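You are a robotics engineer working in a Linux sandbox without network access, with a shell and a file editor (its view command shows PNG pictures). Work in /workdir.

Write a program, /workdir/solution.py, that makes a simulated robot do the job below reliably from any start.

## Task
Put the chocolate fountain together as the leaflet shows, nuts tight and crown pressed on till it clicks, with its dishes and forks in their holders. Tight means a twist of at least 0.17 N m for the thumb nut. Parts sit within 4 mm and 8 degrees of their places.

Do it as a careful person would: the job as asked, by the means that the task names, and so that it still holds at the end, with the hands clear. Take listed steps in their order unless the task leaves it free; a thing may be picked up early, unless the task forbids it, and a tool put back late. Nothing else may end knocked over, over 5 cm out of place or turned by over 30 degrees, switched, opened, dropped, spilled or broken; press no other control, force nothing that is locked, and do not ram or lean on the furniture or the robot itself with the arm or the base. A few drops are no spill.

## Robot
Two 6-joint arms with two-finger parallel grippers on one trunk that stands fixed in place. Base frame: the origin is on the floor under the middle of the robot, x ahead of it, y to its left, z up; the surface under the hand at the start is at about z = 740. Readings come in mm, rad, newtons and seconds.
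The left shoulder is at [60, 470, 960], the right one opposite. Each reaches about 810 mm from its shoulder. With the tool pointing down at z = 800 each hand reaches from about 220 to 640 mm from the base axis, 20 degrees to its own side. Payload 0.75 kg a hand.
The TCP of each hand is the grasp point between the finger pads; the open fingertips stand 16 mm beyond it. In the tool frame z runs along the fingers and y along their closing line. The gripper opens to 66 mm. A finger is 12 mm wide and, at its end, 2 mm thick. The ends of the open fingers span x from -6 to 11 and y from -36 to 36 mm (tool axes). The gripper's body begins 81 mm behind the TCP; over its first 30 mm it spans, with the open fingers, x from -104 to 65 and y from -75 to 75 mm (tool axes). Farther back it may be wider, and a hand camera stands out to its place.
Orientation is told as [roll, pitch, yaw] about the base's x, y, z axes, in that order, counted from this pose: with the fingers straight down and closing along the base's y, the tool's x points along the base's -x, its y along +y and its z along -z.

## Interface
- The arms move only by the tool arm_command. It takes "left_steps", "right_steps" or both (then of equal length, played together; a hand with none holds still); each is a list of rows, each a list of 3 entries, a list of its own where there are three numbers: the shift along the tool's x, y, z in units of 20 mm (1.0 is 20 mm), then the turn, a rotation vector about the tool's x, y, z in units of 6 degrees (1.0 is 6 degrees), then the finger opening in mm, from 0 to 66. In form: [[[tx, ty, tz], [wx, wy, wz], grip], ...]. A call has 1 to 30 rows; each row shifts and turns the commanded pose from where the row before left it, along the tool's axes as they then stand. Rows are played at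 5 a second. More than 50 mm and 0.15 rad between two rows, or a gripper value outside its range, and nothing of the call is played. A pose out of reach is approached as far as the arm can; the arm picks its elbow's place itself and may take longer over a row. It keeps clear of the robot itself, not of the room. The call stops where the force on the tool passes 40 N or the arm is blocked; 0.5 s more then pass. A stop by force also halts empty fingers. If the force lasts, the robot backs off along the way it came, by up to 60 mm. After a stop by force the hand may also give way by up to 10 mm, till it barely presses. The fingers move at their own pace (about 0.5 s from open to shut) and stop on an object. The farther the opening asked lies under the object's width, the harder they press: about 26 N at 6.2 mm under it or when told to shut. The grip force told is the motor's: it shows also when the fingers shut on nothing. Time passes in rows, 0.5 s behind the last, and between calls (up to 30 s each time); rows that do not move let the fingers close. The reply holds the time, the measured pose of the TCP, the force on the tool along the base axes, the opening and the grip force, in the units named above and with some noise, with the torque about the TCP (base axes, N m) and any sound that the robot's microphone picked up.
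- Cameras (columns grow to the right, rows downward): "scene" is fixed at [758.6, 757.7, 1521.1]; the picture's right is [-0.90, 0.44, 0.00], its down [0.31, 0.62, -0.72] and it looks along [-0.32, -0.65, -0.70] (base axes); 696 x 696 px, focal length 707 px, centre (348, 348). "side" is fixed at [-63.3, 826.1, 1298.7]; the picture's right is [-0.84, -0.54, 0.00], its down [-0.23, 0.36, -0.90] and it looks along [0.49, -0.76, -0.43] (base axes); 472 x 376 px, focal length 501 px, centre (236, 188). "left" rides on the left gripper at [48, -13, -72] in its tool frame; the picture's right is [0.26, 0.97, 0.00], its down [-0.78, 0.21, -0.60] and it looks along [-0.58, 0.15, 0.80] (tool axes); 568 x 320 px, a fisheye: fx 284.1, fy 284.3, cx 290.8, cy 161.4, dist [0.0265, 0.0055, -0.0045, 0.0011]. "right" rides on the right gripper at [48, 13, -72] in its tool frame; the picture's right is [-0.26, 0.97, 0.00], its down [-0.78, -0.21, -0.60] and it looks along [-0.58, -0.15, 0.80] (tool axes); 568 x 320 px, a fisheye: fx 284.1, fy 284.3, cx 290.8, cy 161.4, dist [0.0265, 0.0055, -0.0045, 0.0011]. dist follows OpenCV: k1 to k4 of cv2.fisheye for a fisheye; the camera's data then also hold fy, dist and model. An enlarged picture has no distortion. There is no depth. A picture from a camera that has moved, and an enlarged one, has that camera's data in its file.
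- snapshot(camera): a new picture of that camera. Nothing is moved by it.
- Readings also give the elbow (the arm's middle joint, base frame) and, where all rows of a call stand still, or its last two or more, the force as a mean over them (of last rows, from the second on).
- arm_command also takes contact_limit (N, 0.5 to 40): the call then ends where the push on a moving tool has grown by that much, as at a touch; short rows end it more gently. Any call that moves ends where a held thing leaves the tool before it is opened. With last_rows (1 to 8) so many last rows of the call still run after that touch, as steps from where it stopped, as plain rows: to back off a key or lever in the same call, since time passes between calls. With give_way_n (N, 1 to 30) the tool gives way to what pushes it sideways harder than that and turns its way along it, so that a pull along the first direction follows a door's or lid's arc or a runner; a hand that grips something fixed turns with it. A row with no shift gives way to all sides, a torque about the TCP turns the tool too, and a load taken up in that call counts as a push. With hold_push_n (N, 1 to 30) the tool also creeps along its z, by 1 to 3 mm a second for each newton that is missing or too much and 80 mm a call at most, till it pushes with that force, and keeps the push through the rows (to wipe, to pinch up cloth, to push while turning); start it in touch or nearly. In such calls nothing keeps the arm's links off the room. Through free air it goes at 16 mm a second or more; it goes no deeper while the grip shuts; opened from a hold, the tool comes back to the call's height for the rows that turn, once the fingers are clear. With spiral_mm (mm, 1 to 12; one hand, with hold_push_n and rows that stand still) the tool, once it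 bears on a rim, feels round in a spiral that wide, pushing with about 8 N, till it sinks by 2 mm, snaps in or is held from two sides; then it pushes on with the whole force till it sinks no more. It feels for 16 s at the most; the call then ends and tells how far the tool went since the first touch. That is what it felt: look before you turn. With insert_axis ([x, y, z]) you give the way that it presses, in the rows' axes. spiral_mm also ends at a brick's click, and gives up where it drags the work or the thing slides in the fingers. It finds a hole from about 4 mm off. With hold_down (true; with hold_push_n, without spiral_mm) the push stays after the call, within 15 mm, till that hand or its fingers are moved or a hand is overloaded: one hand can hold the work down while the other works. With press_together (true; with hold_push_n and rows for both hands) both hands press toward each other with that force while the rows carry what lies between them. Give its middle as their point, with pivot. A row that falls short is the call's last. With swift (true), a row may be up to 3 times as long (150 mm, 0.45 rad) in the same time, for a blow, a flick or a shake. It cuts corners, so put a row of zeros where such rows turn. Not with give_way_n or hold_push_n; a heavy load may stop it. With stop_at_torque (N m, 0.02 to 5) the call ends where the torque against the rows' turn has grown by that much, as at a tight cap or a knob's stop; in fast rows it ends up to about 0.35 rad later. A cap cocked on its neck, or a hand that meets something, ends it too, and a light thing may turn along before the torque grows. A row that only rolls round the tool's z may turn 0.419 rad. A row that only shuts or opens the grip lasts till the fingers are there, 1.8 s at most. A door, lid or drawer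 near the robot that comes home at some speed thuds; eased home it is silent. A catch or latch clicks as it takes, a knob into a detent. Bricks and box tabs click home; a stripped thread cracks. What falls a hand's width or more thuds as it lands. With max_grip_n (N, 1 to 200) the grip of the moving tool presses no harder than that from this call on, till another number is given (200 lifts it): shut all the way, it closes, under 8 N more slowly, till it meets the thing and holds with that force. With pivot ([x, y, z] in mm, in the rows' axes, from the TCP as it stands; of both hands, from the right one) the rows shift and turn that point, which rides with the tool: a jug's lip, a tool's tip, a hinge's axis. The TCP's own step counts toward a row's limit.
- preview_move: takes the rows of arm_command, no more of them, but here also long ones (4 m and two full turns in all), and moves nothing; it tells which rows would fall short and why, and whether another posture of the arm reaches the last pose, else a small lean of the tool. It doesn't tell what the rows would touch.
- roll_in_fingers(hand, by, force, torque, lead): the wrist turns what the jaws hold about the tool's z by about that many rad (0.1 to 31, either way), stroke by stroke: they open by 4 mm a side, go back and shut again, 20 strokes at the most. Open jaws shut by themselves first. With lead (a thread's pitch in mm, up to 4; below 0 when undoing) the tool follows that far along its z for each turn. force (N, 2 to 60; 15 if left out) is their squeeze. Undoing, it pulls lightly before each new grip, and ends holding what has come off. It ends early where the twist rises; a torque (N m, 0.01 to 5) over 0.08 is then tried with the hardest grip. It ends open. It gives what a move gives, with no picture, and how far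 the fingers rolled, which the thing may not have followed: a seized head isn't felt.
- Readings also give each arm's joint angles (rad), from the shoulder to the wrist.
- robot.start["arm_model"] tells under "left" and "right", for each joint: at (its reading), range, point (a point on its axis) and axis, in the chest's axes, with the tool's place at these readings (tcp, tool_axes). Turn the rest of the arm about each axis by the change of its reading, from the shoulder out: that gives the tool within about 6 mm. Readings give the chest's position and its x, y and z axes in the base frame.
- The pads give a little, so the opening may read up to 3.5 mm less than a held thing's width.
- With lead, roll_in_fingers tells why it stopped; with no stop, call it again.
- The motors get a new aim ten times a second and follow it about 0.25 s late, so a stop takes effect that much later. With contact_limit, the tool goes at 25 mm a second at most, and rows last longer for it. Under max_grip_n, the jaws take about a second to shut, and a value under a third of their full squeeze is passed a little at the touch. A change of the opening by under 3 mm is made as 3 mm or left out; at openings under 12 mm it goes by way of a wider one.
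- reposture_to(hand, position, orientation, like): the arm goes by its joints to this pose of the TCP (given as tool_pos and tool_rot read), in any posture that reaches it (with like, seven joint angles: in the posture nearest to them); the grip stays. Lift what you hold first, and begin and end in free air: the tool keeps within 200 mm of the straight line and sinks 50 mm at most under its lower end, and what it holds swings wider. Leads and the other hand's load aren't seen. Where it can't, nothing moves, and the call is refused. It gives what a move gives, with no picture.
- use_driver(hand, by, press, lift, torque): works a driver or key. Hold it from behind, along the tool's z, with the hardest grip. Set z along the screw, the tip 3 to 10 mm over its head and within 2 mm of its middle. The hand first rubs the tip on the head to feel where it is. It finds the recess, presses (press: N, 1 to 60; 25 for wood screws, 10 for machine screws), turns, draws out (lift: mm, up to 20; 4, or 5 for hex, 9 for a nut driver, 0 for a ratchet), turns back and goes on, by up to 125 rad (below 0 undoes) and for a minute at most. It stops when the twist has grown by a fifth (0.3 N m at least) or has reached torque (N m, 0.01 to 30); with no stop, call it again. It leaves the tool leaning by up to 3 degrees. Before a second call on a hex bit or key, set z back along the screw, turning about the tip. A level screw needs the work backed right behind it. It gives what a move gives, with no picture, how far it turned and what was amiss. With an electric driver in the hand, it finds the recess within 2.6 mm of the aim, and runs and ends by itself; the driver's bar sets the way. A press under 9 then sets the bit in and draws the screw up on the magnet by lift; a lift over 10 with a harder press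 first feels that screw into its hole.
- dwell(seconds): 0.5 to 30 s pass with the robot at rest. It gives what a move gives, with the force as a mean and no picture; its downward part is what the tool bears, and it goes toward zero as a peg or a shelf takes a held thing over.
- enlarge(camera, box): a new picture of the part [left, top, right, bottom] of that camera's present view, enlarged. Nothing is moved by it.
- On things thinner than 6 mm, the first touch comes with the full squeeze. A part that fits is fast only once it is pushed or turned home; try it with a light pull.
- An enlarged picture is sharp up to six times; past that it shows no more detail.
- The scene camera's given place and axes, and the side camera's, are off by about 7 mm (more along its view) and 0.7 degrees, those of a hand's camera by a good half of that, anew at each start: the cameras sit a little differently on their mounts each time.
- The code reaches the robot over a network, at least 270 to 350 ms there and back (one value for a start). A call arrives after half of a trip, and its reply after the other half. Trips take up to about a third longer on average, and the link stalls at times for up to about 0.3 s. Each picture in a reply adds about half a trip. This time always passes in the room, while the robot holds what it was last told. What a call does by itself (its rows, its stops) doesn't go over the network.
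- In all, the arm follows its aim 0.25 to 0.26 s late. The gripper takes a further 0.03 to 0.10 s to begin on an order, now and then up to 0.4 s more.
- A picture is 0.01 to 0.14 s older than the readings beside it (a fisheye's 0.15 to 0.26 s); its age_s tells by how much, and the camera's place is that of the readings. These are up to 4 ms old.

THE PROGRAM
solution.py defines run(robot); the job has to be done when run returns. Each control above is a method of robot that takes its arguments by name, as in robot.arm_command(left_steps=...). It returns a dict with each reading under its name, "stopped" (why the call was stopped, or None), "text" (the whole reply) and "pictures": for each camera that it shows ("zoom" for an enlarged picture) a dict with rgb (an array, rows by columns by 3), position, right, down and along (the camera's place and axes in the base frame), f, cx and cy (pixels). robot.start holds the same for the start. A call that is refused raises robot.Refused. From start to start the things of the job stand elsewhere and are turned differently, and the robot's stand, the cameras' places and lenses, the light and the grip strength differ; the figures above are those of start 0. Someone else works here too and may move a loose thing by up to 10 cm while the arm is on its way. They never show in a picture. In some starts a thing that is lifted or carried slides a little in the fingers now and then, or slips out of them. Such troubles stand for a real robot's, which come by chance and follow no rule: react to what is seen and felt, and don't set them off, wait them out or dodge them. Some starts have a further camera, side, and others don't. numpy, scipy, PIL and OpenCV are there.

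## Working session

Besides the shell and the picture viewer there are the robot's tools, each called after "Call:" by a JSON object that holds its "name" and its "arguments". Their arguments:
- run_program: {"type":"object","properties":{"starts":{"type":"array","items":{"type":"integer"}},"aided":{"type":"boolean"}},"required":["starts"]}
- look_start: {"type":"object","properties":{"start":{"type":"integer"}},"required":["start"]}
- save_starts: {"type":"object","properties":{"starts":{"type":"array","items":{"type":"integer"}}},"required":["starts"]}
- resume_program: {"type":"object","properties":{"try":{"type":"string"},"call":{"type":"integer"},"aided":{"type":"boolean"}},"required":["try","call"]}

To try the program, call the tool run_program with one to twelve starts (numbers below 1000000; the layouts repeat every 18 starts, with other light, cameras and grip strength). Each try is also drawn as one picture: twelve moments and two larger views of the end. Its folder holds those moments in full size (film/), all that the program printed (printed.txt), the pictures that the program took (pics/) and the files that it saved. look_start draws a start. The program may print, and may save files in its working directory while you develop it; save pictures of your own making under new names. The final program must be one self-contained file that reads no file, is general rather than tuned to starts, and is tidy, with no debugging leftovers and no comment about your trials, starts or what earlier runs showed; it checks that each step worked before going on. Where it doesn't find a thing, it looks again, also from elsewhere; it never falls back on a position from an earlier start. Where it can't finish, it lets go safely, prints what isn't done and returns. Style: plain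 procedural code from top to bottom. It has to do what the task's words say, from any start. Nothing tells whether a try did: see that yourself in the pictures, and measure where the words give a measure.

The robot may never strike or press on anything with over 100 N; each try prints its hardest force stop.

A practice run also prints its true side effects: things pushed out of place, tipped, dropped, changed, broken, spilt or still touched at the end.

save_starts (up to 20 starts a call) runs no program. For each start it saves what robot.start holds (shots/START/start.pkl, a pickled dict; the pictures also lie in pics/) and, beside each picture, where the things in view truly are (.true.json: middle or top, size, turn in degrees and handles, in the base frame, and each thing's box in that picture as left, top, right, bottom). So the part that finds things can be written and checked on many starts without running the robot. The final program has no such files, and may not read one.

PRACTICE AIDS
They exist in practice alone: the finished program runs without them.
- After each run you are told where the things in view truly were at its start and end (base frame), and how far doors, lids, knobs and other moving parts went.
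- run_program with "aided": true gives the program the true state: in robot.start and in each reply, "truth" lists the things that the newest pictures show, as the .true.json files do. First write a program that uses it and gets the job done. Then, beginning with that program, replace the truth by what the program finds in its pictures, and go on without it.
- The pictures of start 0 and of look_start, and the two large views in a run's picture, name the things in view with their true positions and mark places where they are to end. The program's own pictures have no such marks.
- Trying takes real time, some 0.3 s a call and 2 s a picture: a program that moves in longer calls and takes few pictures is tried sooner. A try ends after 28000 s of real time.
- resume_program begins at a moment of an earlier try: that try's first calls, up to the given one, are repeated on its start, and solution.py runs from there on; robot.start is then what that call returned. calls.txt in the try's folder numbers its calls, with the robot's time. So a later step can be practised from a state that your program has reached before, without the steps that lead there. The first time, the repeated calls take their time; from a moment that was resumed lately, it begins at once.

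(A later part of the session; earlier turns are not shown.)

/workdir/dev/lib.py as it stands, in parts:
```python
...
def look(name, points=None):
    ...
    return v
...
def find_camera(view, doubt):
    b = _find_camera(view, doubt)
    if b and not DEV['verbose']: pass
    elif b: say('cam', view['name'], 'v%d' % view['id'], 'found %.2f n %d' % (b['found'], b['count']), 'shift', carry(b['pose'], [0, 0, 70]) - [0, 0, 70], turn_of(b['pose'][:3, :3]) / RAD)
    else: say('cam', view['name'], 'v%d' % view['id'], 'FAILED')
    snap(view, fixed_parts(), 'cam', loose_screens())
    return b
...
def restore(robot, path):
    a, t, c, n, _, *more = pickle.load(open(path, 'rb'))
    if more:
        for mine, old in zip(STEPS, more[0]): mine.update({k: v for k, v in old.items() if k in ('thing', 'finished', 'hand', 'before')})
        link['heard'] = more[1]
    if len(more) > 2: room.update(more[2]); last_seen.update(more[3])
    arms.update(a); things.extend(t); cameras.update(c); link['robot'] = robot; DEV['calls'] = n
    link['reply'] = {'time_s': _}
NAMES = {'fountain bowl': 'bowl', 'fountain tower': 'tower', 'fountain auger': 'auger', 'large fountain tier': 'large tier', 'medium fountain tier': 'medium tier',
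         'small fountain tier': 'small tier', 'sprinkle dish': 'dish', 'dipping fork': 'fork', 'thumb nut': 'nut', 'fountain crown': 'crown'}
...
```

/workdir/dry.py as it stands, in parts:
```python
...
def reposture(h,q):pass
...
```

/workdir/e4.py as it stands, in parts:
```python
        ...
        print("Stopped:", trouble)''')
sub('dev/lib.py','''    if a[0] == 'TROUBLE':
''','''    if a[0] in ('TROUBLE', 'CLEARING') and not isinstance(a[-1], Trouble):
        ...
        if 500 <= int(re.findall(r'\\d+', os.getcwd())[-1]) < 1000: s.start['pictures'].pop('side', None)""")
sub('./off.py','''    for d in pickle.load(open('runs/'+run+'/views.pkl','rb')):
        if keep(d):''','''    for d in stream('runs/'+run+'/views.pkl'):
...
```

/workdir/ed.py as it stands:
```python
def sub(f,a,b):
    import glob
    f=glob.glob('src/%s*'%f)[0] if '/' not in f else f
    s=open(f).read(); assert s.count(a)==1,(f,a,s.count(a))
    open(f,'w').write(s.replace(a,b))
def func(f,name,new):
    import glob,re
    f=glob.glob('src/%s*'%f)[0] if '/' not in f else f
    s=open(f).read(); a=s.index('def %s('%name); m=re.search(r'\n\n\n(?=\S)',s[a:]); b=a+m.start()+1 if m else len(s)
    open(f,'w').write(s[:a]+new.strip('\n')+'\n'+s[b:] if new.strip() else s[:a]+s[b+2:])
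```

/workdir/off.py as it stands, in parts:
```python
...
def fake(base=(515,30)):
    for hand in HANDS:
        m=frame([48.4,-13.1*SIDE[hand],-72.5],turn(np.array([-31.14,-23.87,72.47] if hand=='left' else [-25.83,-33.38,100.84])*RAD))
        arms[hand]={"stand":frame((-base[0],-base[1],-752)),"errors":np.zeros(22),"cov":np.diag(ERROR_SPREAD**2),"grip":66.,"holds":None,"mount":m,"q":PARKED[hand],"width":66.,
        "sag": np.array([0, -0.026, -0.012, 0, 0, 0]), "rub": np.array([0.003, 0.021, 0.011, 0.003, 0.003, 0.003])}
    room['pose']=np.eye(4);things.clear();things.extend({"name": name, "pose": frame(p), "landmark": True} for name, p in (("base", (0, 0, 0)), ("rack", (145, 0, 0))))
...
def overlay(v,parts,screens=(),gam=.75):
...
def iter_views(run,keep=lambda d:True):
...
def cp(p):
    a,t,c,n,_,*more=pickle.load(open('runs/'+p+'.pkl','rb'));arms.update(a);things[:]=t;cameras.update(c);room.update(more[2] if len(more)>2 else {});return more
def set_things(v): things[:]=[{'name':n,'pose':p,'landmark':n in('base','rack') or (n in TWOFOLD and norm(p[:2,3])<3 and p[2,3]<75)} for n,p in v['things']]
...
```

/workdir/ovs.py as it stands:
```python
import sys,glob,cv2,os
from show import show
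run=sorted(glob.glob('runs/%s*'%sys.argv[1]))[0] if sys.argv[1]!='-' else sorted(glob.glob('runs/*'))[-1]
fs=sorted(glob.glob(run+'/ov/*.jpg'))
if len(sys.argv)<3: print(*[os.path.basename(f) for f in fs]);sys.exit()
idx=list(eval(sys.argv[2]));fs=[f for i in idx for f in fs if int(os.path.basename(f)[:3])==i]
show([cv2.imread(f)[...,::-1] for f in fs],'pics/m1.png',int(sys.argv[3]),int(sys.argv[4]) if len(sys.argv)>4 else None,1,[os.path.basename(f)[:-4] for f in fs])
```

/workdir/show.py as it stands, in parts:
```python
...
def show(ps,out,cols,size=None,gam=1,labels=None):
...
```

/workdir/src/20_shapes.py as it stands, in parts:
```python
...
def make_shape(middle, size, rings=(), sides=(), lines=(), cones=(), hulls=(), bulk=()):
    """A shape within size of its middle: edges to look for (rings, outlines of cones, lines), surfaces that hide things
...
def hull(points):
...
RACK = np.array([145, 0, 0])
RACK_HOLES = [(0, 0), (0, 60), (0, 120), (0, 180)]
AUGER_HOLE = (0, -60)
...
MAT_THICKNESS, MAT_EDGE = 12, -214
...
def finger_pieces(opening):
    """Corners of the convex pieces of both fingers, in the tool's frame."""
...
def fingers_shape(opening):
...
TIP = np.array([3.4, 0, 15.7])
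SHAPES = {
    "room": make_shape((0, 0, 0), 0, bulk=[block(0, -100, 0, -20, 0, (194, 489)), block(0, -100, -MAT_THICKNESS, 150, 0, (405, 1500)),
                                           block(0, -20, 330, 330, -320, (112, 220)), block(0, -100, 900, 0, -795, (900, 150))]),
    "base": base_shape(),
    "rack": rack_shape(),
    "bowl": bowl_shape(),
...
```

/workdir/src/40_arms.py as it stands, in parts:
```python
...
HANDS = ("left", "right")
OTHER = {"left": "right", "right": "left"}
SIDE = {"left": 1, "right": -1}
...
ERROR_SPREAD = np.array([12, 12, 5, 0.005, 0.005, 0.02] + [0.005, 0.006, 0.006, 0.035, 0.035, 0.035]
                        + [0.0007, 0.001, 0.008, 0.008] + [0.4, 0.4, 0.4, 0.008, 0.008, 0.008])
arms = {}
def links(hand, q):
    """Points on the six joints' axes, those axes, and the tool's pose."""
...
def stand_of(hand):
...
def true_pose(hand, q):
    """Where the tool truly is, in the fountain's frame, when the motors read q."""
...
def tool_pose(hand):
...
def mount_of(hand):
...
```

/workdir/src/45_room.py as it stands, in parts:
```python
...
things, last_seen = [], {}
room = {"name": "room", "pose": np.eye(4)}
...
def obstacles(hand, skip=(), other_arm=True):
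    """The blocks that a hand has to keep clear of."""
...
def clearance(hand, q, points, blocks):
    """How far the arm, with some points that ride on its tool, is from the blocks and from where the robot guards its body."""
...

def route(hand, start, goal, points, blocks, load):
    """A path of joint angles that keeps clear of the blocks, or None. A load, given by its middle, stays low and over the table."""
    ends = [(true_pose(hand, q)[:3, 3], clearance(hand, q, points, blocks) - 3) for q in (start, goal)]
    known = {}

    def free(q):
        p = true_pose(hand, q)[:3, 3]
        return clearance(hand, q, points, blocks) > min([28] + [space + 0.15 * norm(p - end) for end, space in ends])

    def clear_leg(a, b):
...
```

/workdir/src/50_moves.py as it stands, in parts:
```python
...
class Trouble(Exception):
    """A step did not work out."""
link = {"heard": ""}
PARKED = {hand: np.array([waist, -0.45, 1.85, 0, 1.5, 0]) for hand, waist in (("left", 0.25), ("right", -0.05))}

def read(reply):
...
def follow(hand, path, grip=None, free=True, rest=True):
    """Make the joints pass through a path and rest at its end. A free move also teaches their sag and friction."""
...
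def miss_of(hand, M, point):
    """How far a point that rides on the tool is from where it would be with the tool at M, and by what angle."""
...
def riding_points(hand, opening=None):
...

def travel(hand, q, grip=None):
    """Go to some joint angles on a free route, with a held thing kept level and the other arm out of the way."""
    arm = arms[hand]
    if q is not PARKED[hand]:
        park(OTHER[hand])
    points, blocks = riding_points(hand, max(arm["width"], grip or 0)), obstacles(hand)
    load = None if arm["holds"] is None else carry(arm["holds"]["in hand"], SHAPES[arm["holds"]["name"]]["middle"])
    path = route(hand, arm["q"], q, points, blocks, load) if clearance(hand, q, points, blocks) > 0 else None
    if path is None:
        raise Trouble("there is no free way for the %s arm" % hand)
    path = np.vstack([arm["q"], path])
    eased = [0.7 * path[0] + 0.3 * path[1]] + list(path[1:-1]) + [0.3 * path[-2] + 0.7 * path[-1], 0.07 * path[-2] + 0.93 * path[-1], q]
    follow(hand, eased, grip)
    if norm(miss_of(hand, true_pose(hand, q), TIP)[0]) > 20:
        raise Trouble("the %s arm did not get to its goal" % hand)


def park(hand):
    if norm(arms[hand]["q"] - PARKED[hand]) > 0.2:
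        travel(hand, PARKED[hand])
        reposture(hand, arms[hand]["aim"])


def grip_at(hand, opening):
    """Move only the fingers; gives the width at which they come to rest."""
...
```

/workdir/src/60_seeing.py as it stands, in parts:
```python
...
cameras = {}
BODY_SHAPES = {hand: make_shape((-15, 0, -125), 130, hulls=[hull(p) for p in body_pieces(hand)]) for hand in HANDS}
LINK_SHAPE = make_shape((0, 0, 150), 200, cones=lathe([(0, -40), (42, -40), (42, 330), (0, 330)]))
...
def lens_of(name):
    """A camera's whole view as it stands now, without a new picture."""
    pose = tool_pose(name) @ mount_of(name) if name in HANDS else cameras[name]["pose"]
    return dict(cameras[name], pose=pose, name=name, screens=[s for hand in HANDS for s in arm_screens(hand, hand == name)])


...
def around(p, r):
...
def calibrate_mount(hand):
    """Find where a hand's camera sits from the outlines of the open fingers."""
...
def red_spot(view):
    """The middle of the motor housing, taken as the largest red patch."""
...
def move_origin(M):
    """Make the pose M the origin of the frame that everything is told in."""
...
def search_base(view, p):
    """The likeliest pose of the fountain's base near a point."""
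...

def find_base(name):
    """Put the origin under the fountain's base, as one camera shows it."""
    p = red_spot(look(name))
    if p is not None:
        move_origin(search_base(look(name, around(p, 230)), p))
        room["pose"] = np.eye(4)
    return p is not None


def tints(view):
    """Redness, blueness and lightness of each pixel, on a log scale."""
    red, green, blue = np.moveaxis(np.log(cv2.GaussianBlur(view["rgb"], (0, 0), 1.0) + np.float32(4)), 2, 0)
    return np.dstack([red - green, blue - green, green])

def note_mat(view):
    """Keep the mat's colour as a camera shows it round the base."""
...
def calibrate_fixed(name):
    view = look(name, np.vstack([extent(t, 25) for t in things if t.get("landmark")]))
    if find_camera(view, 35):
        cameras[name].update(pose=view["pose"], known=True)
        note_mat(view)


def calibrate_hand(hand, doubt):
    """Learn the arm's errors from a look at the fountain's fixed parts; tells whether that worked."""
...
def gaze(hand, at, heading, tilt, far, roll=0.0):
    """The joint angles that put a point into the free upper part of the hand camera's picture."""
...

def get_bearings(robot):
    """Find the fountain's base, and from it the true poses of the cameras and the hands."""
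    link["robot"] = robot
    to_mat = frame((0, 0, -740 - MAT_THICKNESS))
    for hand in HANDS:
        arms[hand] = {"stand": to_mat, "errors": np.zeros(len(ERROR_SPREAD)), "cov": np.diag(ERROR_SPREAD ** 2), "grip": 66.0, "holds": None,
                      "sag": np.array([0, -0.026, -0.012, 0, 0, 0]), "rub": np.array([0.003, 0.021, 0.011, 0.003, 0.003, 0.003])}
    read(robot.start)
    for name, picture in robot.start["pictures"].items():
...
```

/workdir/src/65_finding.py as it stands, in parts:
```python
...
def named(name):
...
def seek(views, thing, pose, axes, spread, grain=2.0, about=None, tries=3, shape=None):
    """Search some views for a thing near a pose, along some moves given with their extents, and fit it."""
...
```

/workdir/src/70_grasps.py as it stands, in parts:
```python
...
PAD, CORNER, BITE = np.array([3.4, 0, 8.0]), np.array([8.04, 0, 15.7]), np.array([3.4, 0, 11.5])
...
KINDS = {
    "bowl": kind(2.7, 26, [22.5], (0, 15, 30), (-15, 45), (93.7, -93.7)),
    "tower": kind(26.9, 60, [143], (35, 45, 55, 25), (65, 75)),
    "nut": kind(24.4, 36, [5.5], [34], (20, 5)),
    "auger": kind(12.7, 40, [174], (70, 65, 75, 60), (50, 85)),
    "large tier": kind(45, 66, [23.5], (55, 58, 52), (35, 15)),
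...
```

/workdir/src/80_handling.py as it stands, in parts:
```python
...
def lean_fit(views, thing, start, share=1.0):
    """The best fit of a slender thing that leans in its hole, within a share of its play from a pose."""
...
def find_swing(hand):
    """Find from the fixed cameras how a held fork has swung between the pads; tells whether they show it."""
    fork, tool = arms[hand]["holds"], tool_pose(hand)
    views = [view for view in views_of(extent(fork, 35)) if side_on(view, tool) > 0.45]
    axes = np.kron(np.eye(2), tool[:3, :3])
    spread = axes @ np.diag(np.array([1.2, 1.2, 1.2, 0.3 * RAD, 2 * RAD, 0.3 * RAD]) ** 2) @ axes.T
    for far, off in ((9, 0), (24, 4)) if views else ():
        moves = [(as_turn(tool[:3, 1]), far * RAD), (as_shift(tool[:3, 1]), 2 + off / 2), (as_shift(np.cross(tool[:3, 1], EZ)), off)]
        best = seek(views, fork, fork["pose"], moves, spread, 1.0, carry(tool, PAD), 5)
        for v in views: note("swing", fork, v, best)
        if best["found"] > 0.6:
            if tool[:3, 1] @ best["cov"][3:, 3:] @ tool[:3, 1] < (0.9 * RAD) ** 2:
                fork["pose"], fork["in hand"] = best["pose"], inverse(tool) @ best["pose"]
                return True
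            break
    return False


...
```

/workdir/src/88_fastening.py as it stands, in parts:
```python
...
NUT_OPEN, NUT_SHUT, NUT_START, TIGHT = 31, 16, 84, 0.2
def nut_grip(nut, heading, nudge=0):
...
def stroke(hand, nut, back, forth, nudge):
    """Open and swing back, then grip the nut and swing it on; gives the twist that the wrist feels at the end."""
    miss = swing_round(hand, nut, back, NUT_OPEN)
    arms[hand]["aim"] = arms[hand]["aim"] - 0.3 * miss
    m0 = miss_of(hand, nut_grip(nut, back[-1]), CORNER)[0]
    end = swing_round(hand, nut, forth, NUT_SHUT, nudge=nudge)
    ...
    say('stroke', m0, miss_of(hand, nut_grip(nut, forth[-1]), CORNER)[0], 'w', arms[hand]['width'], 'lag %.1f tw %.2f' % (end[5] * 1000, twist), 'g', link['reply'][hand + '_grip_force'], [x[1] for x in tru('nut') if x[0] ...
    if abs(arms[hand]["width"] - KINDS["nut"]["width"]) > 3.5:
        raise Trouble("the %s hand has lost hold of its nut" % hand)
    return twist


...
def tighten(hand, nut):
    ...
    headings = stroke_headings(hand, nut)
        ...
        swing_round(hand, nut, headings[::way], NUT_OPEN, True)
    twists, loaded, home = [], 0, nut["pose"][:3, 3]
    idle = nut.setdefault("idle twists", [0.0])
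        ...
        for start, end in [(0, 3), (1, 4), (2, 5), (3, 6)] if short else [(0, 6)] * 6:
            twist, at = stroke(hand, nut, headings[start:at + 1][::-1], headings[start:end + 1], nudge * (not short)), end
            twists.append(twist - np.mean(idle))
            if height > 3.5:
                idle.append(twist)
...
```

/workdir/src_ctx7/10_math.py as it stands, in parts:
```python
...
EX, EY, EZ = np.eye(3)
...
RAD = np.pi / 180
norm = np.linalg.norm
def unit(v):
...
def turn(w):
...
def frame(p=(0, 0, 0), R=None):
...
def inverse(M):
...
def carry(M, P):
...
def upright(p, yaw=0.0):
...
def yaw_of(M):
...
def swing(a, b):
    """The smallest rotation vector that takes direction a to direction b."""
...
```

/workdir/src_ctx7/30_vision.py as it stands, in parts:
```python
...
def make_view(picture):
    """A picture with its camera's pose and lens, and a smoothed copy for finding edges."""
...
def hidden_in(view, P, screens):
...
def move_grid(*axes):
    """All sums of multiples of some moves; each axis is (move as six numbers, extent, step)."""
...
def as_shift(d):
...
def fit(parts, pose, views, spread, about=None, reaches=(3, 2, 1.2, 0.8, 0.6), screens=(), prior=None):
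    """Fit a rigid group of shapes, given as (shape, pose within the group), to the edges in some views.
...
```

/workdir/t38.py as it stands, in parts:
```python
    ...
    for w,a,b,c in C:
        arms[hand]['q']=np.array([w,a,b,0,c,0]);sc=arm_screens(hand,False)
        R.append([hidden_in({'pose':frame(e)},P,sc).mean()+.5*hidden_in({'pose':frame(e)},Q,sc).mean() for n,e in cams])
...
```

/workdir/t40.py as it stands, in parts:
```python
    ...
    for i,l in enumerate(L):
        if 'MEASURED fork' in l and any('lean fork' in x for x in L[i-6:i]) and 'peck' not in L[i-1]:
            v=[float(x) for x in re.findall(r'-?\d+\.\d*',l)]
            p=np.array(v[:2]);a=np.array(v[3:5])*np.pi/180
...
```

```bash
cd /workdir && cp -r src src_ctx9 && cat > e5.py <<'E'
from ed import *
# A: parking
sub('50','''PARKED = {hand: np.array([waist, -0.45, 1.85, 0, 1.5, 0]) for hand, waist in (("left", 0.25), ("right", -0.05))}''',
'''PARKINGS = {"left": np.array([(0.25, -0.45, 1.85, 0, 1.5, 0), (0.25, -0.8, 2.4, 0, 1.3, 0), (1.2, -0.8, 2.4, 0, 1.3, 0)]),
            "right": np.array([(-0.05, -0.45, 1.85, 0, 1.5, 0)])}''')
func('50','travel','''
def travel(hand, q, grip=None):
    """Go to some joint angles on a free route, with a held thing kept level and the other arm out of the way."""
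    arm = arms[hand]
    if q is not arm["parked"]:
        park(OTHER[hand])
    points, blocks = riding_points(hand, max(arm["width"], grip or 0)), obstacles(hand)
    load = None if arm["holds"] is None else carry(arm["holds"]["in hand"], SHAPES[arm["holds"]["name"]]["middle"])
    for margin in (28, 12, 4) if clearance(hand, q, points, blocks) > 0 else ():
        path = route(hand, arm["q"], q, points, blocks, load, margin)
        if path is not None:
            break
    else:
        raise Trouble("there is no free way for the %s arm" % hand)
    path = np.vstack([arm["q"], path])
    eased = [0.7 * path[0] + 0.3 * path[1]] + list(path[1:-1]) + [0.3 * path[-2] + 0.7 * path[-1], 0.07 * path[-2] + 0.93 * path[-1], q]
    follow(hand, eased, grip)
    if norm(miss_of(hand, true_pose(hand, q), TIP)[0]) > 20:
        raise Trouble("the %s arm did not get to its goal" % hand)
''')
func('50','park','''
def park(hand):
    arm = arms[hand]
    if norm(arm["q"] - arm["parked"]) > 0.2:
        travel(hand, arm["parked"])
        reposture(hand, arm["aim"])
''')
sub('45','def route(hand, start, goal, points, blocks, load):','def route(hand, start, goal, points, blocks, load, margin):')
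sub('45','"""A path of joint angles that keeps clear of the blocks, or None.','"""A path of joint angles that keeps a margin from the blocks, or None.')
sub('45','min([28] +','min([margin] +')
func('60','arm_screens','''
def arm_screens(hand, q, own=False):
    """The parts of an arm that may be in the way of a camera; for its own camera only the fingers."""
    tool, wide = true_pose(hand, q), np.array([1.04, 1.01, 1.0])
    pieces = [hull(np.vstack([p * wide + d for d in np.vstack([np.eye(3), -np.eye(3)]) * (0.5 if own else 2)]))
              for p in finger_pieces(arms[hand]["width"])]
    screens = [(make_shape((0, 0, -35), 100, hulls=pieces), tool)]
    if not own:
        points = carry(stand_of(hand), links(hand, q)[0][1:4])
        screens += [(LINK_SHAPE, frame(a, turn(swing(EZ, b - a)))) for a, b in zip(points, points[1:])]
        screens.append((BODY_SHAPES[hand], tool))
    return screens
''')
sub('60','arm_screens(hand, hand == name)','arm_screens(hand, arms[hand]["q"], hand == name)')
func('60','find_base','''
def find_base(name):
    """Put the origin under the fountain's base, as a fixed camera shows it; tells whether that worked."""
    things.clear()
    p = red_spot(look(name))
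    if p is None:
        return False
    move_origin(search_base(look(name, around(p, 230)), p))
    room["pose"] = np.eye(4)
    things.extend({"name": part, "pose": frame(at), "landmark": True} for part, at in (("base", (0, 0, 0)), ("rack", RACK)))
    things.extend({"name": "fork" if hole in RACK_HOLES else "auger", "pose": frame(RACK + (*hole, 0))} for hole in RACK_HOLES + [AUGER_HOLE])
    return calibrate_fixed(name)
''')
sub('60','''        cameras[name].update(pose=view["pose"], known=True)
        note_mat(view)
''','''        cameras[name].update(pose=view["pose"], known=True)
        note_mat(view)
    return "known" in cameras[name]
''')
func('60','get_bearings','''
def parkings_of(hand, fixed):
    """An arm's resting postures, first those in which it hides least of the work from the fixed cameras."""
    reach = carry(stand_of(hand), (500, 0, 740 + MAT_THICKNESS))
    middle, table = move_grid((EX, 150, 50), (EY, 200, 50), (EZ, 100, 100)) + 100 * EZ, move_grid((EX, 200, 50), (EY, 450, 50))
    hiding = [sum(weight * (1 + (name == "scene")) * hidden_in(cameras[name], reach + P, arm_screens(hand, q)).mean()
                  for name in fixed for P, weight in ((middle, 1), (table, 0.5))) for q in PARKINGS[hand]]
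    return PARKINGS[hand][np.argsort(hiding + 0.1 * np.arange(len(hiding)))]


def get_bearings(robot):
    """Find the fountain's base, and from it the true poses of the cameras and the hands."""
    link["robot"] = robot
    to_mat = frame((0, 0, -740 - MAT_THICKNESS))
    for hand in HANDS:
        arms[hand] = {"stand": to_mat, "errors": np.zeros(len(ERROR_SPREAD)), "cov": np.diag(ERROR_SPREAD ** 2), "grip": 66.0, "holds": None,
                      "sag": np.array([0, -0.026, -0.012, 0, 0, 0]), "rub": np.array([0.003, 0.021, 0.011, 0.003, 0.003, 0.003])}
    read(robot.start)
    for name, picture in robot.start["pictures"].items():
        cameras[name] = make_view(picture)
        cameras[name]["pose"] = to_mat @ cameras[name]["pose"]
        if name in HANDS:
            arms[name]["mount"] = inverse(tool_pose(name)) @ cameras[name]["pose"]
    fixed = [name for name in cameras if name not in HANDS]
    for postures in itertools.product(*[parkings_of(hand, fixed) for hand in HANDS]):
        for hand, q in zip(HANDS, postures):
            arms[hand]["parked"] = q
            reposture(hand, q)
        if any(find_base(name) for name in fixed):
            break
    else:
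        raise Trouble("the fountain's base is not to be seen")
    for name in fixed:
        if "known" not in cameras[name]:
            calibrate_fixed(name)
    for hand in HANDS:
        side, doubt, mounted = SIDE[hand], 40, False
        for heading, tilt, far, roll in ((-25, 20, 400, 0), (-75, 10, 360, 0), (-40, 35, 380, 70), (-60, 32, 370, -50)):
            travel(hand, gaze(hand, np.array([0, 30.0 * side, 30]), side * heading * RAD, tilt * RAD, far, side * roll * RAD), 66)
            mounted = mounted or calibrate_mount(hand)
            if mounted and calibrate_hand(hand, doubt):
                doubt = 15
        if doubt > 15:
            raise Trouble("the %s hand's camera does not find the base" % hand)
    park("right")
''')
sub('./off.py','"q":PARKED[hand],','"q":PARKINGS[hand][0],"parked":PARKINGS[hand][0],')
sub('./off.py',"room.update(more[2] if len(more)>2 else {});return more","room.update(more[2] if len(more)>2 else {});[arms[h].setdefault('parked',PARKINGS[h][0]) for h in HANDS];return more")
sub('dev/lib.py',"    link['reply'] = {'time_s': _}","    link['reply'] = {'time_s': _}\n    for h in HANDS: arms[h].setdefault('parked', PARKINGS[h][0])")
# D: strokes
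sub('88','''    if abs(arms[hand]["width"] - KINDS["nut"]["width"]) > 3.5:
        raise Trouble("the %s hand has lost hold of its nut" % hand)
    return twist''','''    if not NUT_SHUT + 2.5 < arms[hand]["width"] < NUT_OPEN - 3:
        raise Trouble("the %s hand has lost hold of its nut" % hand)
    return twist, miss_of(hand, nut_grip(nut, forth[-1]), CORNER)[0]''')
sub('88','gives the twist that the wrist feels at the end."""','gives the twist that the wrist feels at the end, and the fingertips\' miss."""')
sub('88','''    twists, loaded, home = [], 0, nut["pose"][:3, 3]''','''    twists, loaded, home, lead = [], 0, nut["pose"][:3, 3], np.zeros(3)''')
sub('88','''            twist, at = stroke(hand, nut, headings[start:at + 1][::-1], headings[start:end + 1], nudge * (not short)), end
            twists.append(twist - np.mean(idle))
''','''            twist, miss = stroke(hand, nut, headings[start:at + 1][::-1], headings[start:end + 1], lead + nudge * (not short))
            twists.append(twist - np.mean(idle))
            at = end
            if not short:
                lead = 0.8 * lead - 0.35 * np.clip(miss, -3, 3) * [1, 1, 0]
''')
E
python3 e5.py; grep -n "PARKED" src/* dev/{lib,res,full,drop}.py dry.py geo0.py; cat dry.py | head -40
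```

```text
exec(open('off.py').read())
def say(*a):
    if a[0] in('PLAN','TROUBLE'): print('  ',*a)
def note(*a):pass
def checkpoint(t):pass
def force(h):return 0
CL={'min':99}
def send(hand,aims,grips=None):
    a=arms[hand];a['aim']=a['q']=np.array(aims[-1])
    if grips is not None: a['width']=a['grip']=float(np.ravel(grips)[-1])
    if a['holds'] is not None: a['holds']['pose']=tool_pose(hand)@a['holds']['in hand'];a['width']=KINDS[a['holds']['name']]['width']
    CL['rows']=CL.get('rows',0)+len(aims)+4
def lag(*a):return 0
def look_closely(h,t,d):CL['t']=t
def grip_at(h,o,f=200):
    arms[h]['width']=o if o else KINDS[CL['t']['name']]['width'];return arms[h]['width']
def find_in_hand(h):return True
def find_lean(t,h=()):pass
def show_fork(h):pass
def find_swing(h):return True
def reposture(h,q):pass
def tru(n):return []
def survey(n):pass
def follow_base():pass
def measure(t,g,h=()):
    if not any(arms[k]['holds'] is t for k in HANDS): t['pose']=g.copy()
    return True
def is_seated(t,g):return True
def look(*a):return None
def look_from_above(t):pass
def grey_patches(*a):return []
def seek(v,t,p,*a,**k):return {'pose':p,'found':1,'count':99}
def best_yaw(v,t,p):return p
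def accept(*a):pass
def tighten(hand,nut):
    H=stroke_headings(hand,nut);travel(hand, angles_for(hand, backed(nut_grip(nut, H[-1]), STAND_OFF)), NUT_OPEN);nut['pose'][2,3]=78;print('   strokes',H[[0,-1]])
def has_clicked():
    CL['c']=not CL.get('c',True);return CL['c']
_ph=press_home
def press_home(h,c):
```

```bash
cd /workdir && cat > t42.py <<'E'
exec(open('off.py').read())
import sys
fake()
for run in sys.argv[1:]:
    L=open('runs/%s/log.txt'%run).read().split('\n')
    V=list(iter_views(run,lambda d:d['t']>1400))
    for i,l in enumerate(L):
        if 'PLAN fork' not in l: continue
        t0=float(l[1:l.index(']')]);hand=l.split()[3]
        closes=[x for x in L[i:i+6] if 'close fork' in x]
        nxt=[x for x in L[i:i+12] if 'held fork' in x or 'miss' in x]
        p=np.array([float(x) for x in re.findall(r'-?\d+\.\d*',l.split('direct' if 'direct' in l else 'relay')[1])[1:4]])
        fixedv=[v for v in V if v['name'] not in HANDS and t0-4<v['t']<=t0+.5][-sum('lean fork' in x for x in L[i-2:i]):]
        hv=[v for v in V if v['name']==hand and v['t']>t0][:len(closes)]
        if not fixedv or not hv: continue
        set_things(hv[0]);f=min(named('fork'),key=lambda t:norm(t['pose'][:3,3]-p))
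        b=lean_fit(fixedv,f,upright(carry(f['pose'],EZ*18)-EZ*18,yaw_of(f['pose'])));f['pose']=b['pose'];cov=b['cov']
        H=lambda M:carry(M,(0,0,135))
        h0=H(f['pose']);print(run,int(t0),hand,len(fixedv),'sd',np.sqrt(np.diag(cov))[3:5]/RAD,'found %.2f'%b['found'])
        out=[]
        old=f['pose']
        for v,d in zip(hv,(12,4)):
            sgt=unit((h0-v['pose'][:3,3])*[1,1,0]);side=np.cross(EZ,sgt);B=np.array([sgt,side,EZ])
            o=lean_fit([v],f,old,d/12);old=o['pose']
            n=seek([v],f,f['pose'],[(as_shift(side),d*.6)],cov+np.diag([2.5,2.5,1.5,.3*RAD,.3*RAD,1e-4])**2,1.0,carry(f['pose'],EZ*18));f['pose']=n['pose']
            print('    old %.2f'%o['found'],B@(H(old)-h0),' new %.2f'%n['found'],B@(H(n['pose'])-h0))
        print('    ',[x[:60] for x in nxt if 'miss' in x][:1])
E
sed -i '1a import re' t42.py; python3 t42.py 040_start122 040_start507 040_start513 040_start110 2>&1 | cut -c1-150
```

```text
040_start122 1637 right 2 sd [0.39 0.65] found 0.90
    old 0.78 [ 4.04  1.04 -1.42]  new 0.86 [ 2.64  1.04 -1.83]
    old 0.92 [ 2.43  0.73 -2.41]  new 0.86 [ 0.47  0.76 -1.97]
     ['[1664] miss [-0.05  1.39  4.68] width 10.4']
040_start122 1718 left 2 sd [0.34 0.64] found 0.89
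    old 0.73 [7.99 1.39 0.42]  new 0.56 [2.01 1.56 0.7 ]
    old 0.83 [ 5.35 -0.44  1.05]  new 0.86 [ 4.12 -0.4   1.36]
     ['[1741] miss [0.79 0.56 1.04] width 8.1']
040_start122 1814 left 2 sd [0.19 0.34] found 0.85
    old 0.70 [3.67 0.8  0.44]  new 0.60 [ 1.56  0.84 -0.16]
    old 0.84 [ 4.7  -0.    0.76]  new 0.80 [2.46 0.07 0.74]
     ['[1836] miss [ 1.21 -0.31  0.48] width 8.1']
040_start122 1900 left 2 sd [0.36 0.62] found 0.86
    old 0.83 [5.18 1.61 0.46]  new 0.55 [ 1.49  1.36 -1.26]
    old 0.82 [4.02 1.33 1.34]  new 0.69 [ 3.02  1.1  -1.38]
     ['[1926] miss [-0.61 -1.23  1.29] width 8.7']
040_start122 1981 left 2 sd [0.34 0.66] found 0.84
    old 0.75 [4.38 1.47 1.32]  new 0.66 [ 1.22  1.63 -0.05]
    old 0.76 [1.95 0.61 2.5 ]  new 0.71 [2.11 0.78 0.16]
     ['[2004] miss [-1.59 -0.2   0.14] width 8.7']
040_start507 1494 right 1 sd [0.61 0.63] found 0.86
    old 0.89 [8.35 1.64 0.75]  new 0.73 [0.48 1.76 0.61]
    old 0.95 [3.62 1.32 1.01]  new 0.83 [1.98 1.36 0.81]
     ['[1517] miss [-0.39  0.54  2.35] width 10.7']
040_start507 1544 left 1 sd [0.5  0.65] found 0.83
    old 0.85 [ 0.34 -0.35 -0.29]  new 0.85 [ 0.89 -0.36 -0.6 ]
    old 0.90 [ 1.01 -0.21 -0.38]  new 0.89 [ 0.98 -0.21 -0.38]
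     ['[1603] miss [0.96 0.03 1.01] width 10.7']
040_start507 1653 right 1 sd [1.69 1.12] found 0.97
    old 0.86 [ 0.08  0.55 -0.19]  new 0.87 [-0.52  0.54 -0.02]
    old 0.81 [-0.66  0.76 -0.11]  new 0.81 [-0.92  0.75 -0.03]
     ['[1671] miss [ 0.34 -0.03 -0.56] width 10.7']
040_start507 1715 right 1 sd [1.03 0.73] found 0.81
    old 0.87 [0.74 0.38 0.21]  new 0.88 [0.47 0.38 0.34]
    old 0.89 [ 1.    0.46 -0.01]  new 0.88 [ 1.06  0.48 -0.03]
     ['[1736] miss [ 0.78  0.   -0.37] width 10.7']
040_start507 1792 right 1 sd [0.89 0.45] found 0.79
    old 0.80 [2.02 0.14 0.12]  new 0.78 [0.82 0.15 0.68]
    old 0.90 [0.88 0.37 0.12]  new 0.89 [0.65 0.37 0.21]
     ['[1814] miss [-0.88  0.09 -1.48] width 10.7']
040_start507 1869 left 1 sd [0.35 0.21] found 0.89
    old 0.80 [ 0.68 -0.51 -0.44]  new 0.80 [ 0.84 -0.51 -0.56]
    old 0.89 [ 1.   -0.69 -0.51]  new 0.88 [ 0.99 -0.69 -0.51]
     ['[1888] miss [ 0.29 -0.34 -0.37] width 10.7']
040_start507 1941 left 1 sd [0.58 0.63] found 0.82
    old 0.90 [-0.01 -0.25 -0.18]  new 0.89 [ 0.28 -0.26 -0.27]
    old 0.95 [ 0.48 -0.53 -0.58]  new 0.94 [ 0.29 -0.53 -0.57]
     ['[1964] miss [-0.33  0.1   0.88] width 10.7']
040_start513 1509 right 1 sd [0.54 0.6 ] found 0.86
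    old 0.89 [5.45 0.87 0.87]  new 0.81 [2.55 0.93 0.1 ]
    old 0.89 [3.92 0.45 0.63]  new 0.88 [2.77 0.47 0.68]
     ['[1535] miss [ 0.22 -0.49 -1.22] width 10.4']
040_start513 1593 left 1 sd [0.43 0.61] found 0.88
    old 0.84 [ 2.23 -0.38 -0.13]  new 0.78 [ 1.03 -0.37  0.14]
    old 0.89 [ 1.56 -0.03  0.32]  new 0.87 [ 0.6  -0.02  0.45]
     ['[1617] miss [ 0.03 -1.66  1.63] width 10.4']
040_start513 1674 left 1 sd [0.6  0.61] found 0.85
    old 0.87 [ 2.14  0.91 -0.21]  new 0.85 [1.16 0.88 0.25]
    old 0.86 [2.07 0.76 0.07]  new 0.85 [1.1  0.73 0.43]
     ['[1693] miss [-0.29 -0.3   1.45] width 10.4']
040_start513 1740 left 1 sd [0.49 0.6 ] found 0.87
    old 0.89 [1.38 0.3  0.24]  new 0.87 [1.   0.31 0.29]
    old 0.98 [0.96 0.3  0.95]  new 0.97 [0.98 0.3  0.96]
     ['[1762] miss [ 0.13 -0.9  -1.06] width 10.6']
040_start110 1633 left 2 sd [0.49 0.56] found 0.91
    old 0.81 [ 1.66 -0.29 -0.39]  new 0.76 [ 1.29 -0.26 -0.56]
    old 0.93 [ 1.79 -0.48 -0.24]  new 0.91 [ 0.88 -0.46  0.02]
     ['[1692] miss [ 0.88 -0.36 -1.53] width 10.8']
040_start110 1753 right 2 sd [0.91 0.49] found 0.78
    old 0.88 [-1.71  1.6   0.16]  new 0.89 [-1.54  1.58  0.07]
    old 0.90 [-0.63  1.57  0.23]  new 0.90 [-0.82  1.57  0.28]
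     ['[1772] miss [ 0.33 -0.08 -0.61] width 10.8']
040_start110 1825 left 2 sd [0.44 0.63] found 0.93
    old 0.80 [ 1.58 -0.86 -0.28]  new 0.77 [ 0.49 -0.87  0.2 ]
    old 0.81 [ 1.75 -0.12 -0.13]  new 0.81 [ 1.39 -0.17 -0.57]
     ['[1848] miss [-0.45  0.28 -1.35] width 10.8']
040_start110 1911 left 2 sd [0.5  0.59] found 0.90
    old 0.77 [ 3.16 -0.46 -0.91]  new 0.78 [ 2.49 -0.43 -1.08]
    old 0.95 [ 3.74 -0.23 -1.62]  new 0.94 [ 2.9  -0.23 -1.51]
     ['[1935] miss [-0.71 -0.77  3.06] width 10.4']
040_start110 2000 left 2 sd [0.53 0.57] found 0.87
    old 0.73 [ 1.65 -0.57 -0.67]  new 0.72 [ 0.82 -0.53 -0.73]
    old 0.89 [ 2.31 -0.5  -1.24]  new 0.91 [ 1.7  -0.49 -1.17]
     ['[2026] miss [ 0.78 -0.75  5.06] width 10.3']
```

```bash
cd /workdir && sed -n 428,500p runs/040_start122/log.txt | grep -v "TEXT\|MEASURED\|peck\|CHECK\|BASE" | cut -c1-140 | head -48
```

```text
[1718] lean fork scene o272 0.88 n188 [153.69 178.71   0.2 ] lean [-2.09 -4.51] yaw -0.21
[1718] lean fork side o273 0.88 n188 [153.69 178.71   0.2 ] lean [-2.09 -4.51] yaw -0.21
[1718] PLAN fork left direct 2.5 [153.69 178.71   0.2 ] [ -64. -124.   12.]
[1730] close fork left o274 0.70 n100 [154.99 180.46   1.46] lean [ 0.06 -8.7 ] yaw -1.52
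[1734] close fork left o275 0.82 n97 [154.44 178.56   1.72] lean [-1.32 -6.71] yaw -0.26
[1741] miss [0.79 0.56 1.04] width 8.1
[1747] held fork left o276 0.25 n70 [150.28 179.67  54.25] lean [0.6  0.29] yaw -0.26
[1747] held fork left o277 0.56 n79 [166.   165.24  55.97] lean [-5.6   7.83] yaw 0.29
[1747] swing fork scene o278 0.85 n88 [157.81 178.12  53.09] lean [-3.21  2.77] yaw -0.05
[1762] held fork left o279 0.48 n75 [ -63.53 -123.23   70.06] lean [0.6  0.35] yaw 17.71
[1762] held fork left o280 0.55 n91 [ -41.32 -140.16   69.75] lean [-9.61  8.21] yaw 19.04
[1762] TROUBLE the fork sits badly in the left hand
[1762]   at ('left', array([-1.09,  0.99,  0.58,  0.43,  0.66, -0.49]), array([ -59.27, -126.79,  211.34]), array([ 4.2, -9.6,  0. ]), 7.8) 
[1774] swing fork scene o281 0.45 n138 [-124.39  253.32  108.78] lean [-2.8  -9.51] yaw -45.00
[1774] swing fork side o282 0.45 n138 [-124.39  253.32  108.78] lean [-2.8  -9.51] yaw -45.00
[1774] swing fork scene o283 0.65 n140 [-120.36  257.41  111.93] lean [ -4.04 -13.46] yaw -44.80
[1774] swing fork side o284 0.65 n140 [-120.36  257.41  111.93] lean [ -4.04 -13.46] yaw -44.80
[1780] held fork left o285 0.44 n77 [ 60.18 121.84  66.38] lean [1.02 0.15] yaw -8.75
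[1780] held fork left o286 0.84 n75 [ 57.   126.14  66.8 ] lean [ 3.01 -3.41] yaw -8.78
[1784] held fork left o287 0.89 n77 [ 62.55 123.68  67.82] lean [-0.18  0.1 ] yaw -10.35
[1784] swing fork scene o288 0.31 n84 [ 63.2  126.06  68.03] lean [ 0.03 -0.7 ] yaw -10.36
[1784] swing fork scene o289 0.87 n86 [ 61.11 121.53  66.48] lean [-0.93  3.03] yaw -10.30
[1784]   scene fails left 0.2706578311234385 67
[1791] swing fork scene o293 0.91 n88 [ 61.81 124.88  56.62] lean [ 0.1  -0.16] yaw -10.02
[1791]   scene fails left 0.31201082235483546 103
[1800] swing fork scene o297 0.89 n74 [ 62.39 124.82  13.33] lean [ 0.38 -0.98] yaw -9.90
[1800]   scene fails left 0.24174266870506878 153
[1814] lean fork scene o301 0.85 n188 [ 64.5  124.06  12.41] lean [ 0.05 -0.64] yaw -9.64
[1814] lean fork side o302 0.85 n188 [ 64.5  124.06  12.41] lean [ 0.05 -0.64] yaw -9.64
[1814] PLAN fork left direct 2.2 [ 64.5  124.06  12.41] [ -64. -124.   12.]
[1827] close fork left o303 0.71 n100 [ 65.6  124.59  12.87] lean [ 0.49 -2.23] yaw -9.90
[1830] close fork left o304 0.84 n95 [ 64.96 124.39  13.2 ] lean [ 0.63 -2.69] yaw -9.62
[1836] miss [ 1.21 -0.31  0.48] width 8.1
[1841] held fork left o305 0.25 n72 [ 67.53 123.57  67.48] lean [-0.72  0.52] yaw -9.87
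[1841] held fork left o306 0.36 n86 [ 69.59 119.5   71.36] lean [-2.86  7.65] yaw -9.78
[1841] swing fork scene o307 0.30 n94 [ 66.25 128.62  71.36] lean [-0.11 -2.5 ] yaw -9.80
[1841] swing fork scene o308 0.93 n86 [ 71.55 124.4   69.76] lean [-1.14  1.57] yaw -9.84
[1857] held fork left o309 0.87 n78 [ -62.09 -125.13   66.37] lean [ 0.06 -0.29] yaw 20.40
[1857]   scene fails left 0.0 0
[1864]   scene fails left 0.0 0
[1877] measure fork scene o316 0.56 n23 [ -63.15 -126.22   13.71] lean [-0.25  0.31] yaw 19.92
[1877]   scene fails left 0.14871457482560682 75
[1885] lean fork scene o319 0.73 n174 [ -63.36 -124.23   13.25] lean [-1.02 -2.83] yaw 20.36
[1885] lean fork left o320 0.73 n174 [ -63.36 -124.23   13.25] lean [-1.02 -2.83] yaw 20.36
[1885] lean fork side o321 0.73 n174 [ -63.36 -124.23   13.25] lean [-1.02 -2.83] yaw 20.36
[1885]   scene fails left 0.006095780321612394 8
[1900] lean fork scene o325 0.86 n190 [150.72 116.71   0.33] lean [2.6  4.09] yaw 0.13
[1900] lean fork side o326 0.86 n190 [150.72 116.71   0.33] lean [2.6  4.09] yaw 0.13
```

```bash
cd /workdir && python3 ovs.py 040_start122 "[274,275,276,277,303,304,305,309]" 4 400
```

```text
(no output)
```

View /workdir/pics/m1.png

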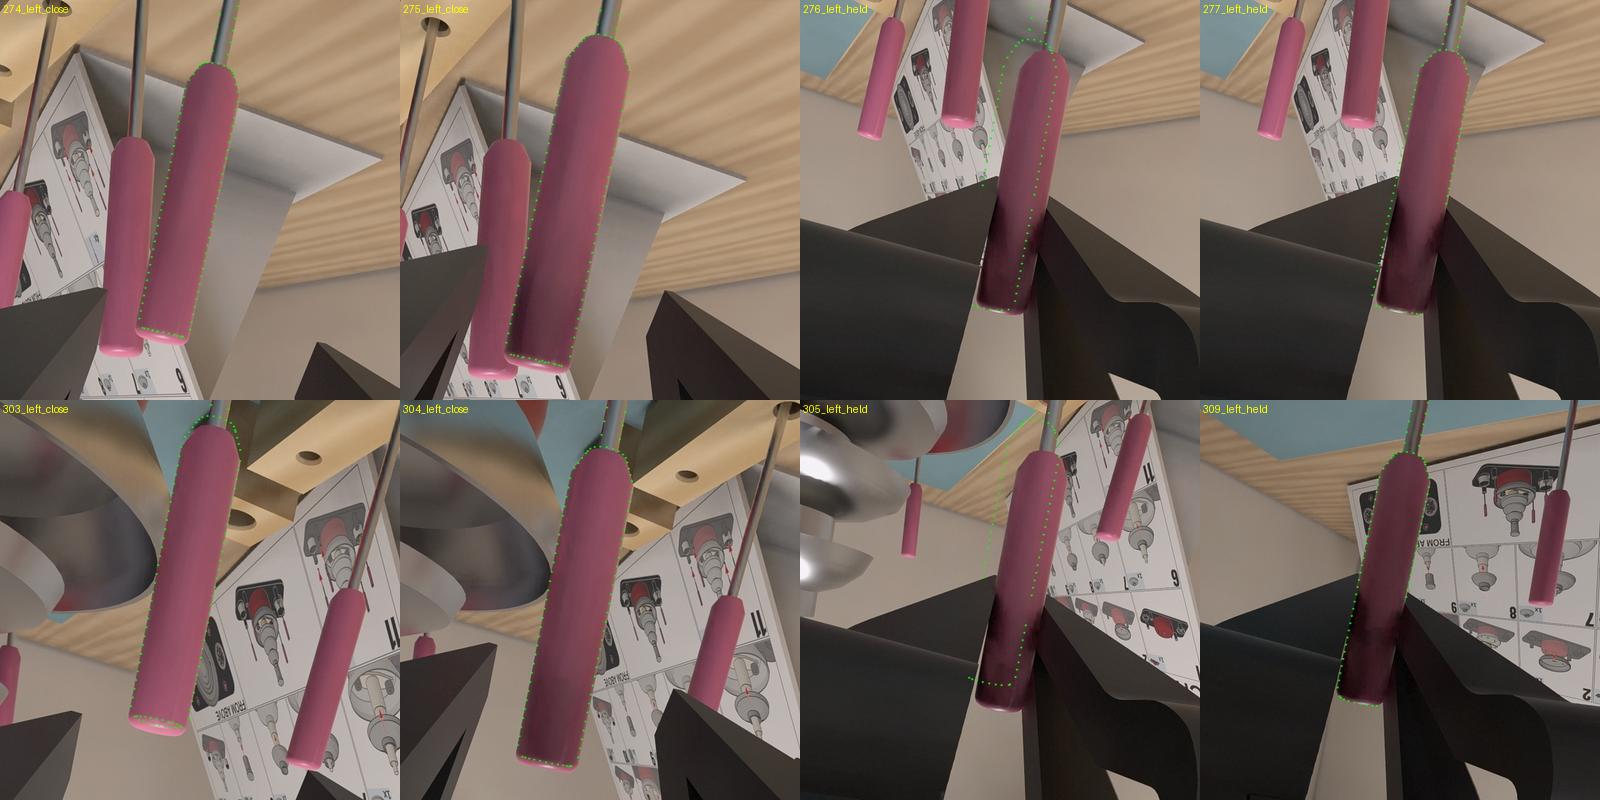

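```bash
cd /workdir && cat > t43.py <<'E'
exec(open('off.py').read())
from show import show
import sys
ims=[];lab=[]
for run in sys.argv[1:]:
    cp(run+'/cp_cal')
    for hand in HANDS:
        v=next(iter_views(run,lambda d:d['name']==hand))
        a=arms[hand];sh=fingers_shape(66)
        v2=dict(v,pose=a['mount'],screens=[])
        f=fit([(sh,np.eye(4))],np.eye(4),[v2],[5]*3+[.6*RAD]*3,about=a['mount'][:3,3],reaches=(.6,.4,.3))
        print(run,hand,'found %.2f'%f['found'],a['mount'][:3,3],'err',a['errors'][16:19],a['errors'][19:]/RAD,'now',mount_of(hand)[:3,3],'joint',a['errors'][6:12]/RAD)
        ims.append(overlay(v2,[(sh,np.eye(4))],gam=.5));lab.append(run+hand)
show(ims[:4],'pics/m1.png',4,400,1,lab)
E
python3 t43.py 040_start122 040_start124 040_start513 040_start110 040_start112 040_start115 040_start118 040_start505 040_start507 040_start521
```

```text
040_start122 left found 0.79 [ 48.3  -11.53 -71.4 ] err [ 0.79 -0.83 -0.05] [0.23 0.09 0.08] now [ 48.97 -11.95 -71.56] joint [ 0.23  0.06 -0.12 -3.57  1.47  0.28]
040_start122 right found 0.95 [ 54.96  12.64 -75.22] err [ 0.14 -0.24 -0.01] [-0.19 -0.24 -0.04] now [ 55.49  12.06 -75.06] joint [ 0.11  0.03 -0.08 -1.99 -0.94 -1.05]
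040_start124 left found 0.93 [ 52.39 -14.97 -79.6 ] err [0.13 0.11 0.06] [ 0.16 -0.34  0.14] now [ 53.12 -14.48 -79.29] joint [ 0.03  0.02 -0.25  1.    2.28  2.78]
040_start124 right found 0.92 [ 46.8   11.06 -74.84] err [ 0.17 -0.26  0.01] [-0.18 -0.17 -0.03] now [ 47.24  10.49 -74.73] joint [ 0.08  0.14 -0.04 -2.51  0.06 -0.94]
040_start513 left found 0.82 [ 41.63 -13.27 -70.83] err [0.14 0.11 0.06] [-0.06 -0.15  0.14] now [ 42.03 -13.15 -70.66] joint [ 0.01 -0.02 -0.21  1.68 -1.21  2.92]
040_start513 right found 0.86 [ 51.48  15.83 -75.61] err [ 0.12 -0.26  0.02] [-0.06 -0.2   0.19] now [ 51.86  15.63 -75.44] joint [ 0.19  0.07 -0.07 -3.41  1.1   3.21]
040_start110 left found 0.95 [ 49.41 -11.78 -75.4 ] err [0.16 0.19 0.03] [ 0.12 -0.17  0.11] now [ 49.86 -11.31 -75.26] joint [-0.06 -0.01 -0.14  1.33  0.14  2.4 ]
040_start110 right found 0.88 [ 44.01  16.21 -70.23] err [ 0.11 -0.13  0.01] [ 0.09 -0.24 -0.14] now [ 44.52  16.11 -70.02] joint [ 0.3   0.13 -0.15 -3.45 -0.24 -2.82]
040_start112 left found 0.94 [ 53.97 -16.75 -71.5 ] err [0.19 0.2  0.02] [ 0.09 -0.38  0.11] now [ 54.77 -16.32 -71.17] joint [ 0.28  0.05 -0.11 -4.02  1.43  2.43]
040_start112 right found 0.90 [ 43.92  13.36 -68.9 ] err [ 0.06 -0.18  0.02] [-0.09 -0.43  0.01] now [ 44.61  13.05 -68.6 ] joint [ 0.05  0.   -0.11 -0.99  0.4  -0.04]
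040_start115 left found 0.94 [ 52.49 -12.93 -78.04] err [0.1  0.13 0.01] [ 0.16 -0.33  0.08] now [ 53.14 -12.47 -77.79] joint [ 0.02  0.06 -0.08  1.43  0.01  1.74]
040_start115 right found 0.92 [ 44.38  11.86 -74.05] err [ 0.09 -0.17  0.01] [-0.11 -0.4   0.13] now [ 45.07  11.61 -73.77] joint [ 0.04  0.08 -0.04 -0.18  1.18  2.24]
040_start118 left found 0.90 [ 48.94 -12.89 -78.44] err [-0.06  0.08  0.01] [ 0.2  -0.46 -0.08] now [ 49.62 -12.55 -78.11] joint [-0.09  0.03 -0.01  2.    1.52 -1.41]
040_start118 right found 0.81 [ 44.25  14.99 -72.69] err [ 0.04 -0.21  0.02] [ 0.04 -0.26  0.04] now [ 44.68  14.88 -72.47] joint [ 0.1  -0.01 -0.   -1.27 -0.25  0.5 ]
040_start505 left found 0.93 [ 43.62 -12.53 -67.06] err [0.1  0.11 0.03] [ 0.07 -0.38  0.01] now [ 44.27 -12.32 -66.78] joint [ 0.14  0.01 -0.08 -3.47 -1.15  0.27]
040_start505 right found 0.95 [ 49.14  13.03 -72.37] err [ 0.15 -0.14 -0.  ] [-0.12 -0.16  0.06] now [ 49.52  12.76 -72.27] joint [ 0.04  0.06  0.03 -1.93 -0.47  0.93]
040_start507 left found 0.87 [ 45.25 -11.86 -73.19] err [ 0.27  0.22 -0.01] [-0.06 -0.25  0.01] now [ 45.9  -11.73 -73.01] joint [-0.4   0.22 -0.17  5.72 -1.94  0.45]
040_start507 right found 0.85 [ 48.04  13.09 -80.54] err [ 0.22 -0.13 -0.01] [-0.3  -0.46  0.21] now [ 49.    12.61 -80.26] joint [-0.12  0.02 -0.14  2.14  2.46  3.77]
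040_start521 left found 0.89 [ 47.46 -11.16 -70.96] err [0.04 0.12 0.01] [ 0.21 -0.43  0.24] now [ 48.2  -10.54 -70.65] joint [ 0.01  0.01 -0.14 -1.79 -1.17  4.78]
040_start521 right found 0.90 [ 45.34  11.86 -72.56] err [ 0.07 -0.16  0.02] [-0.07 -0.38  0.04] now [ 45.98  11.63 -72.28] joint [ 0.01  0.05 -0.11  0.51  1.9   0.44]
```

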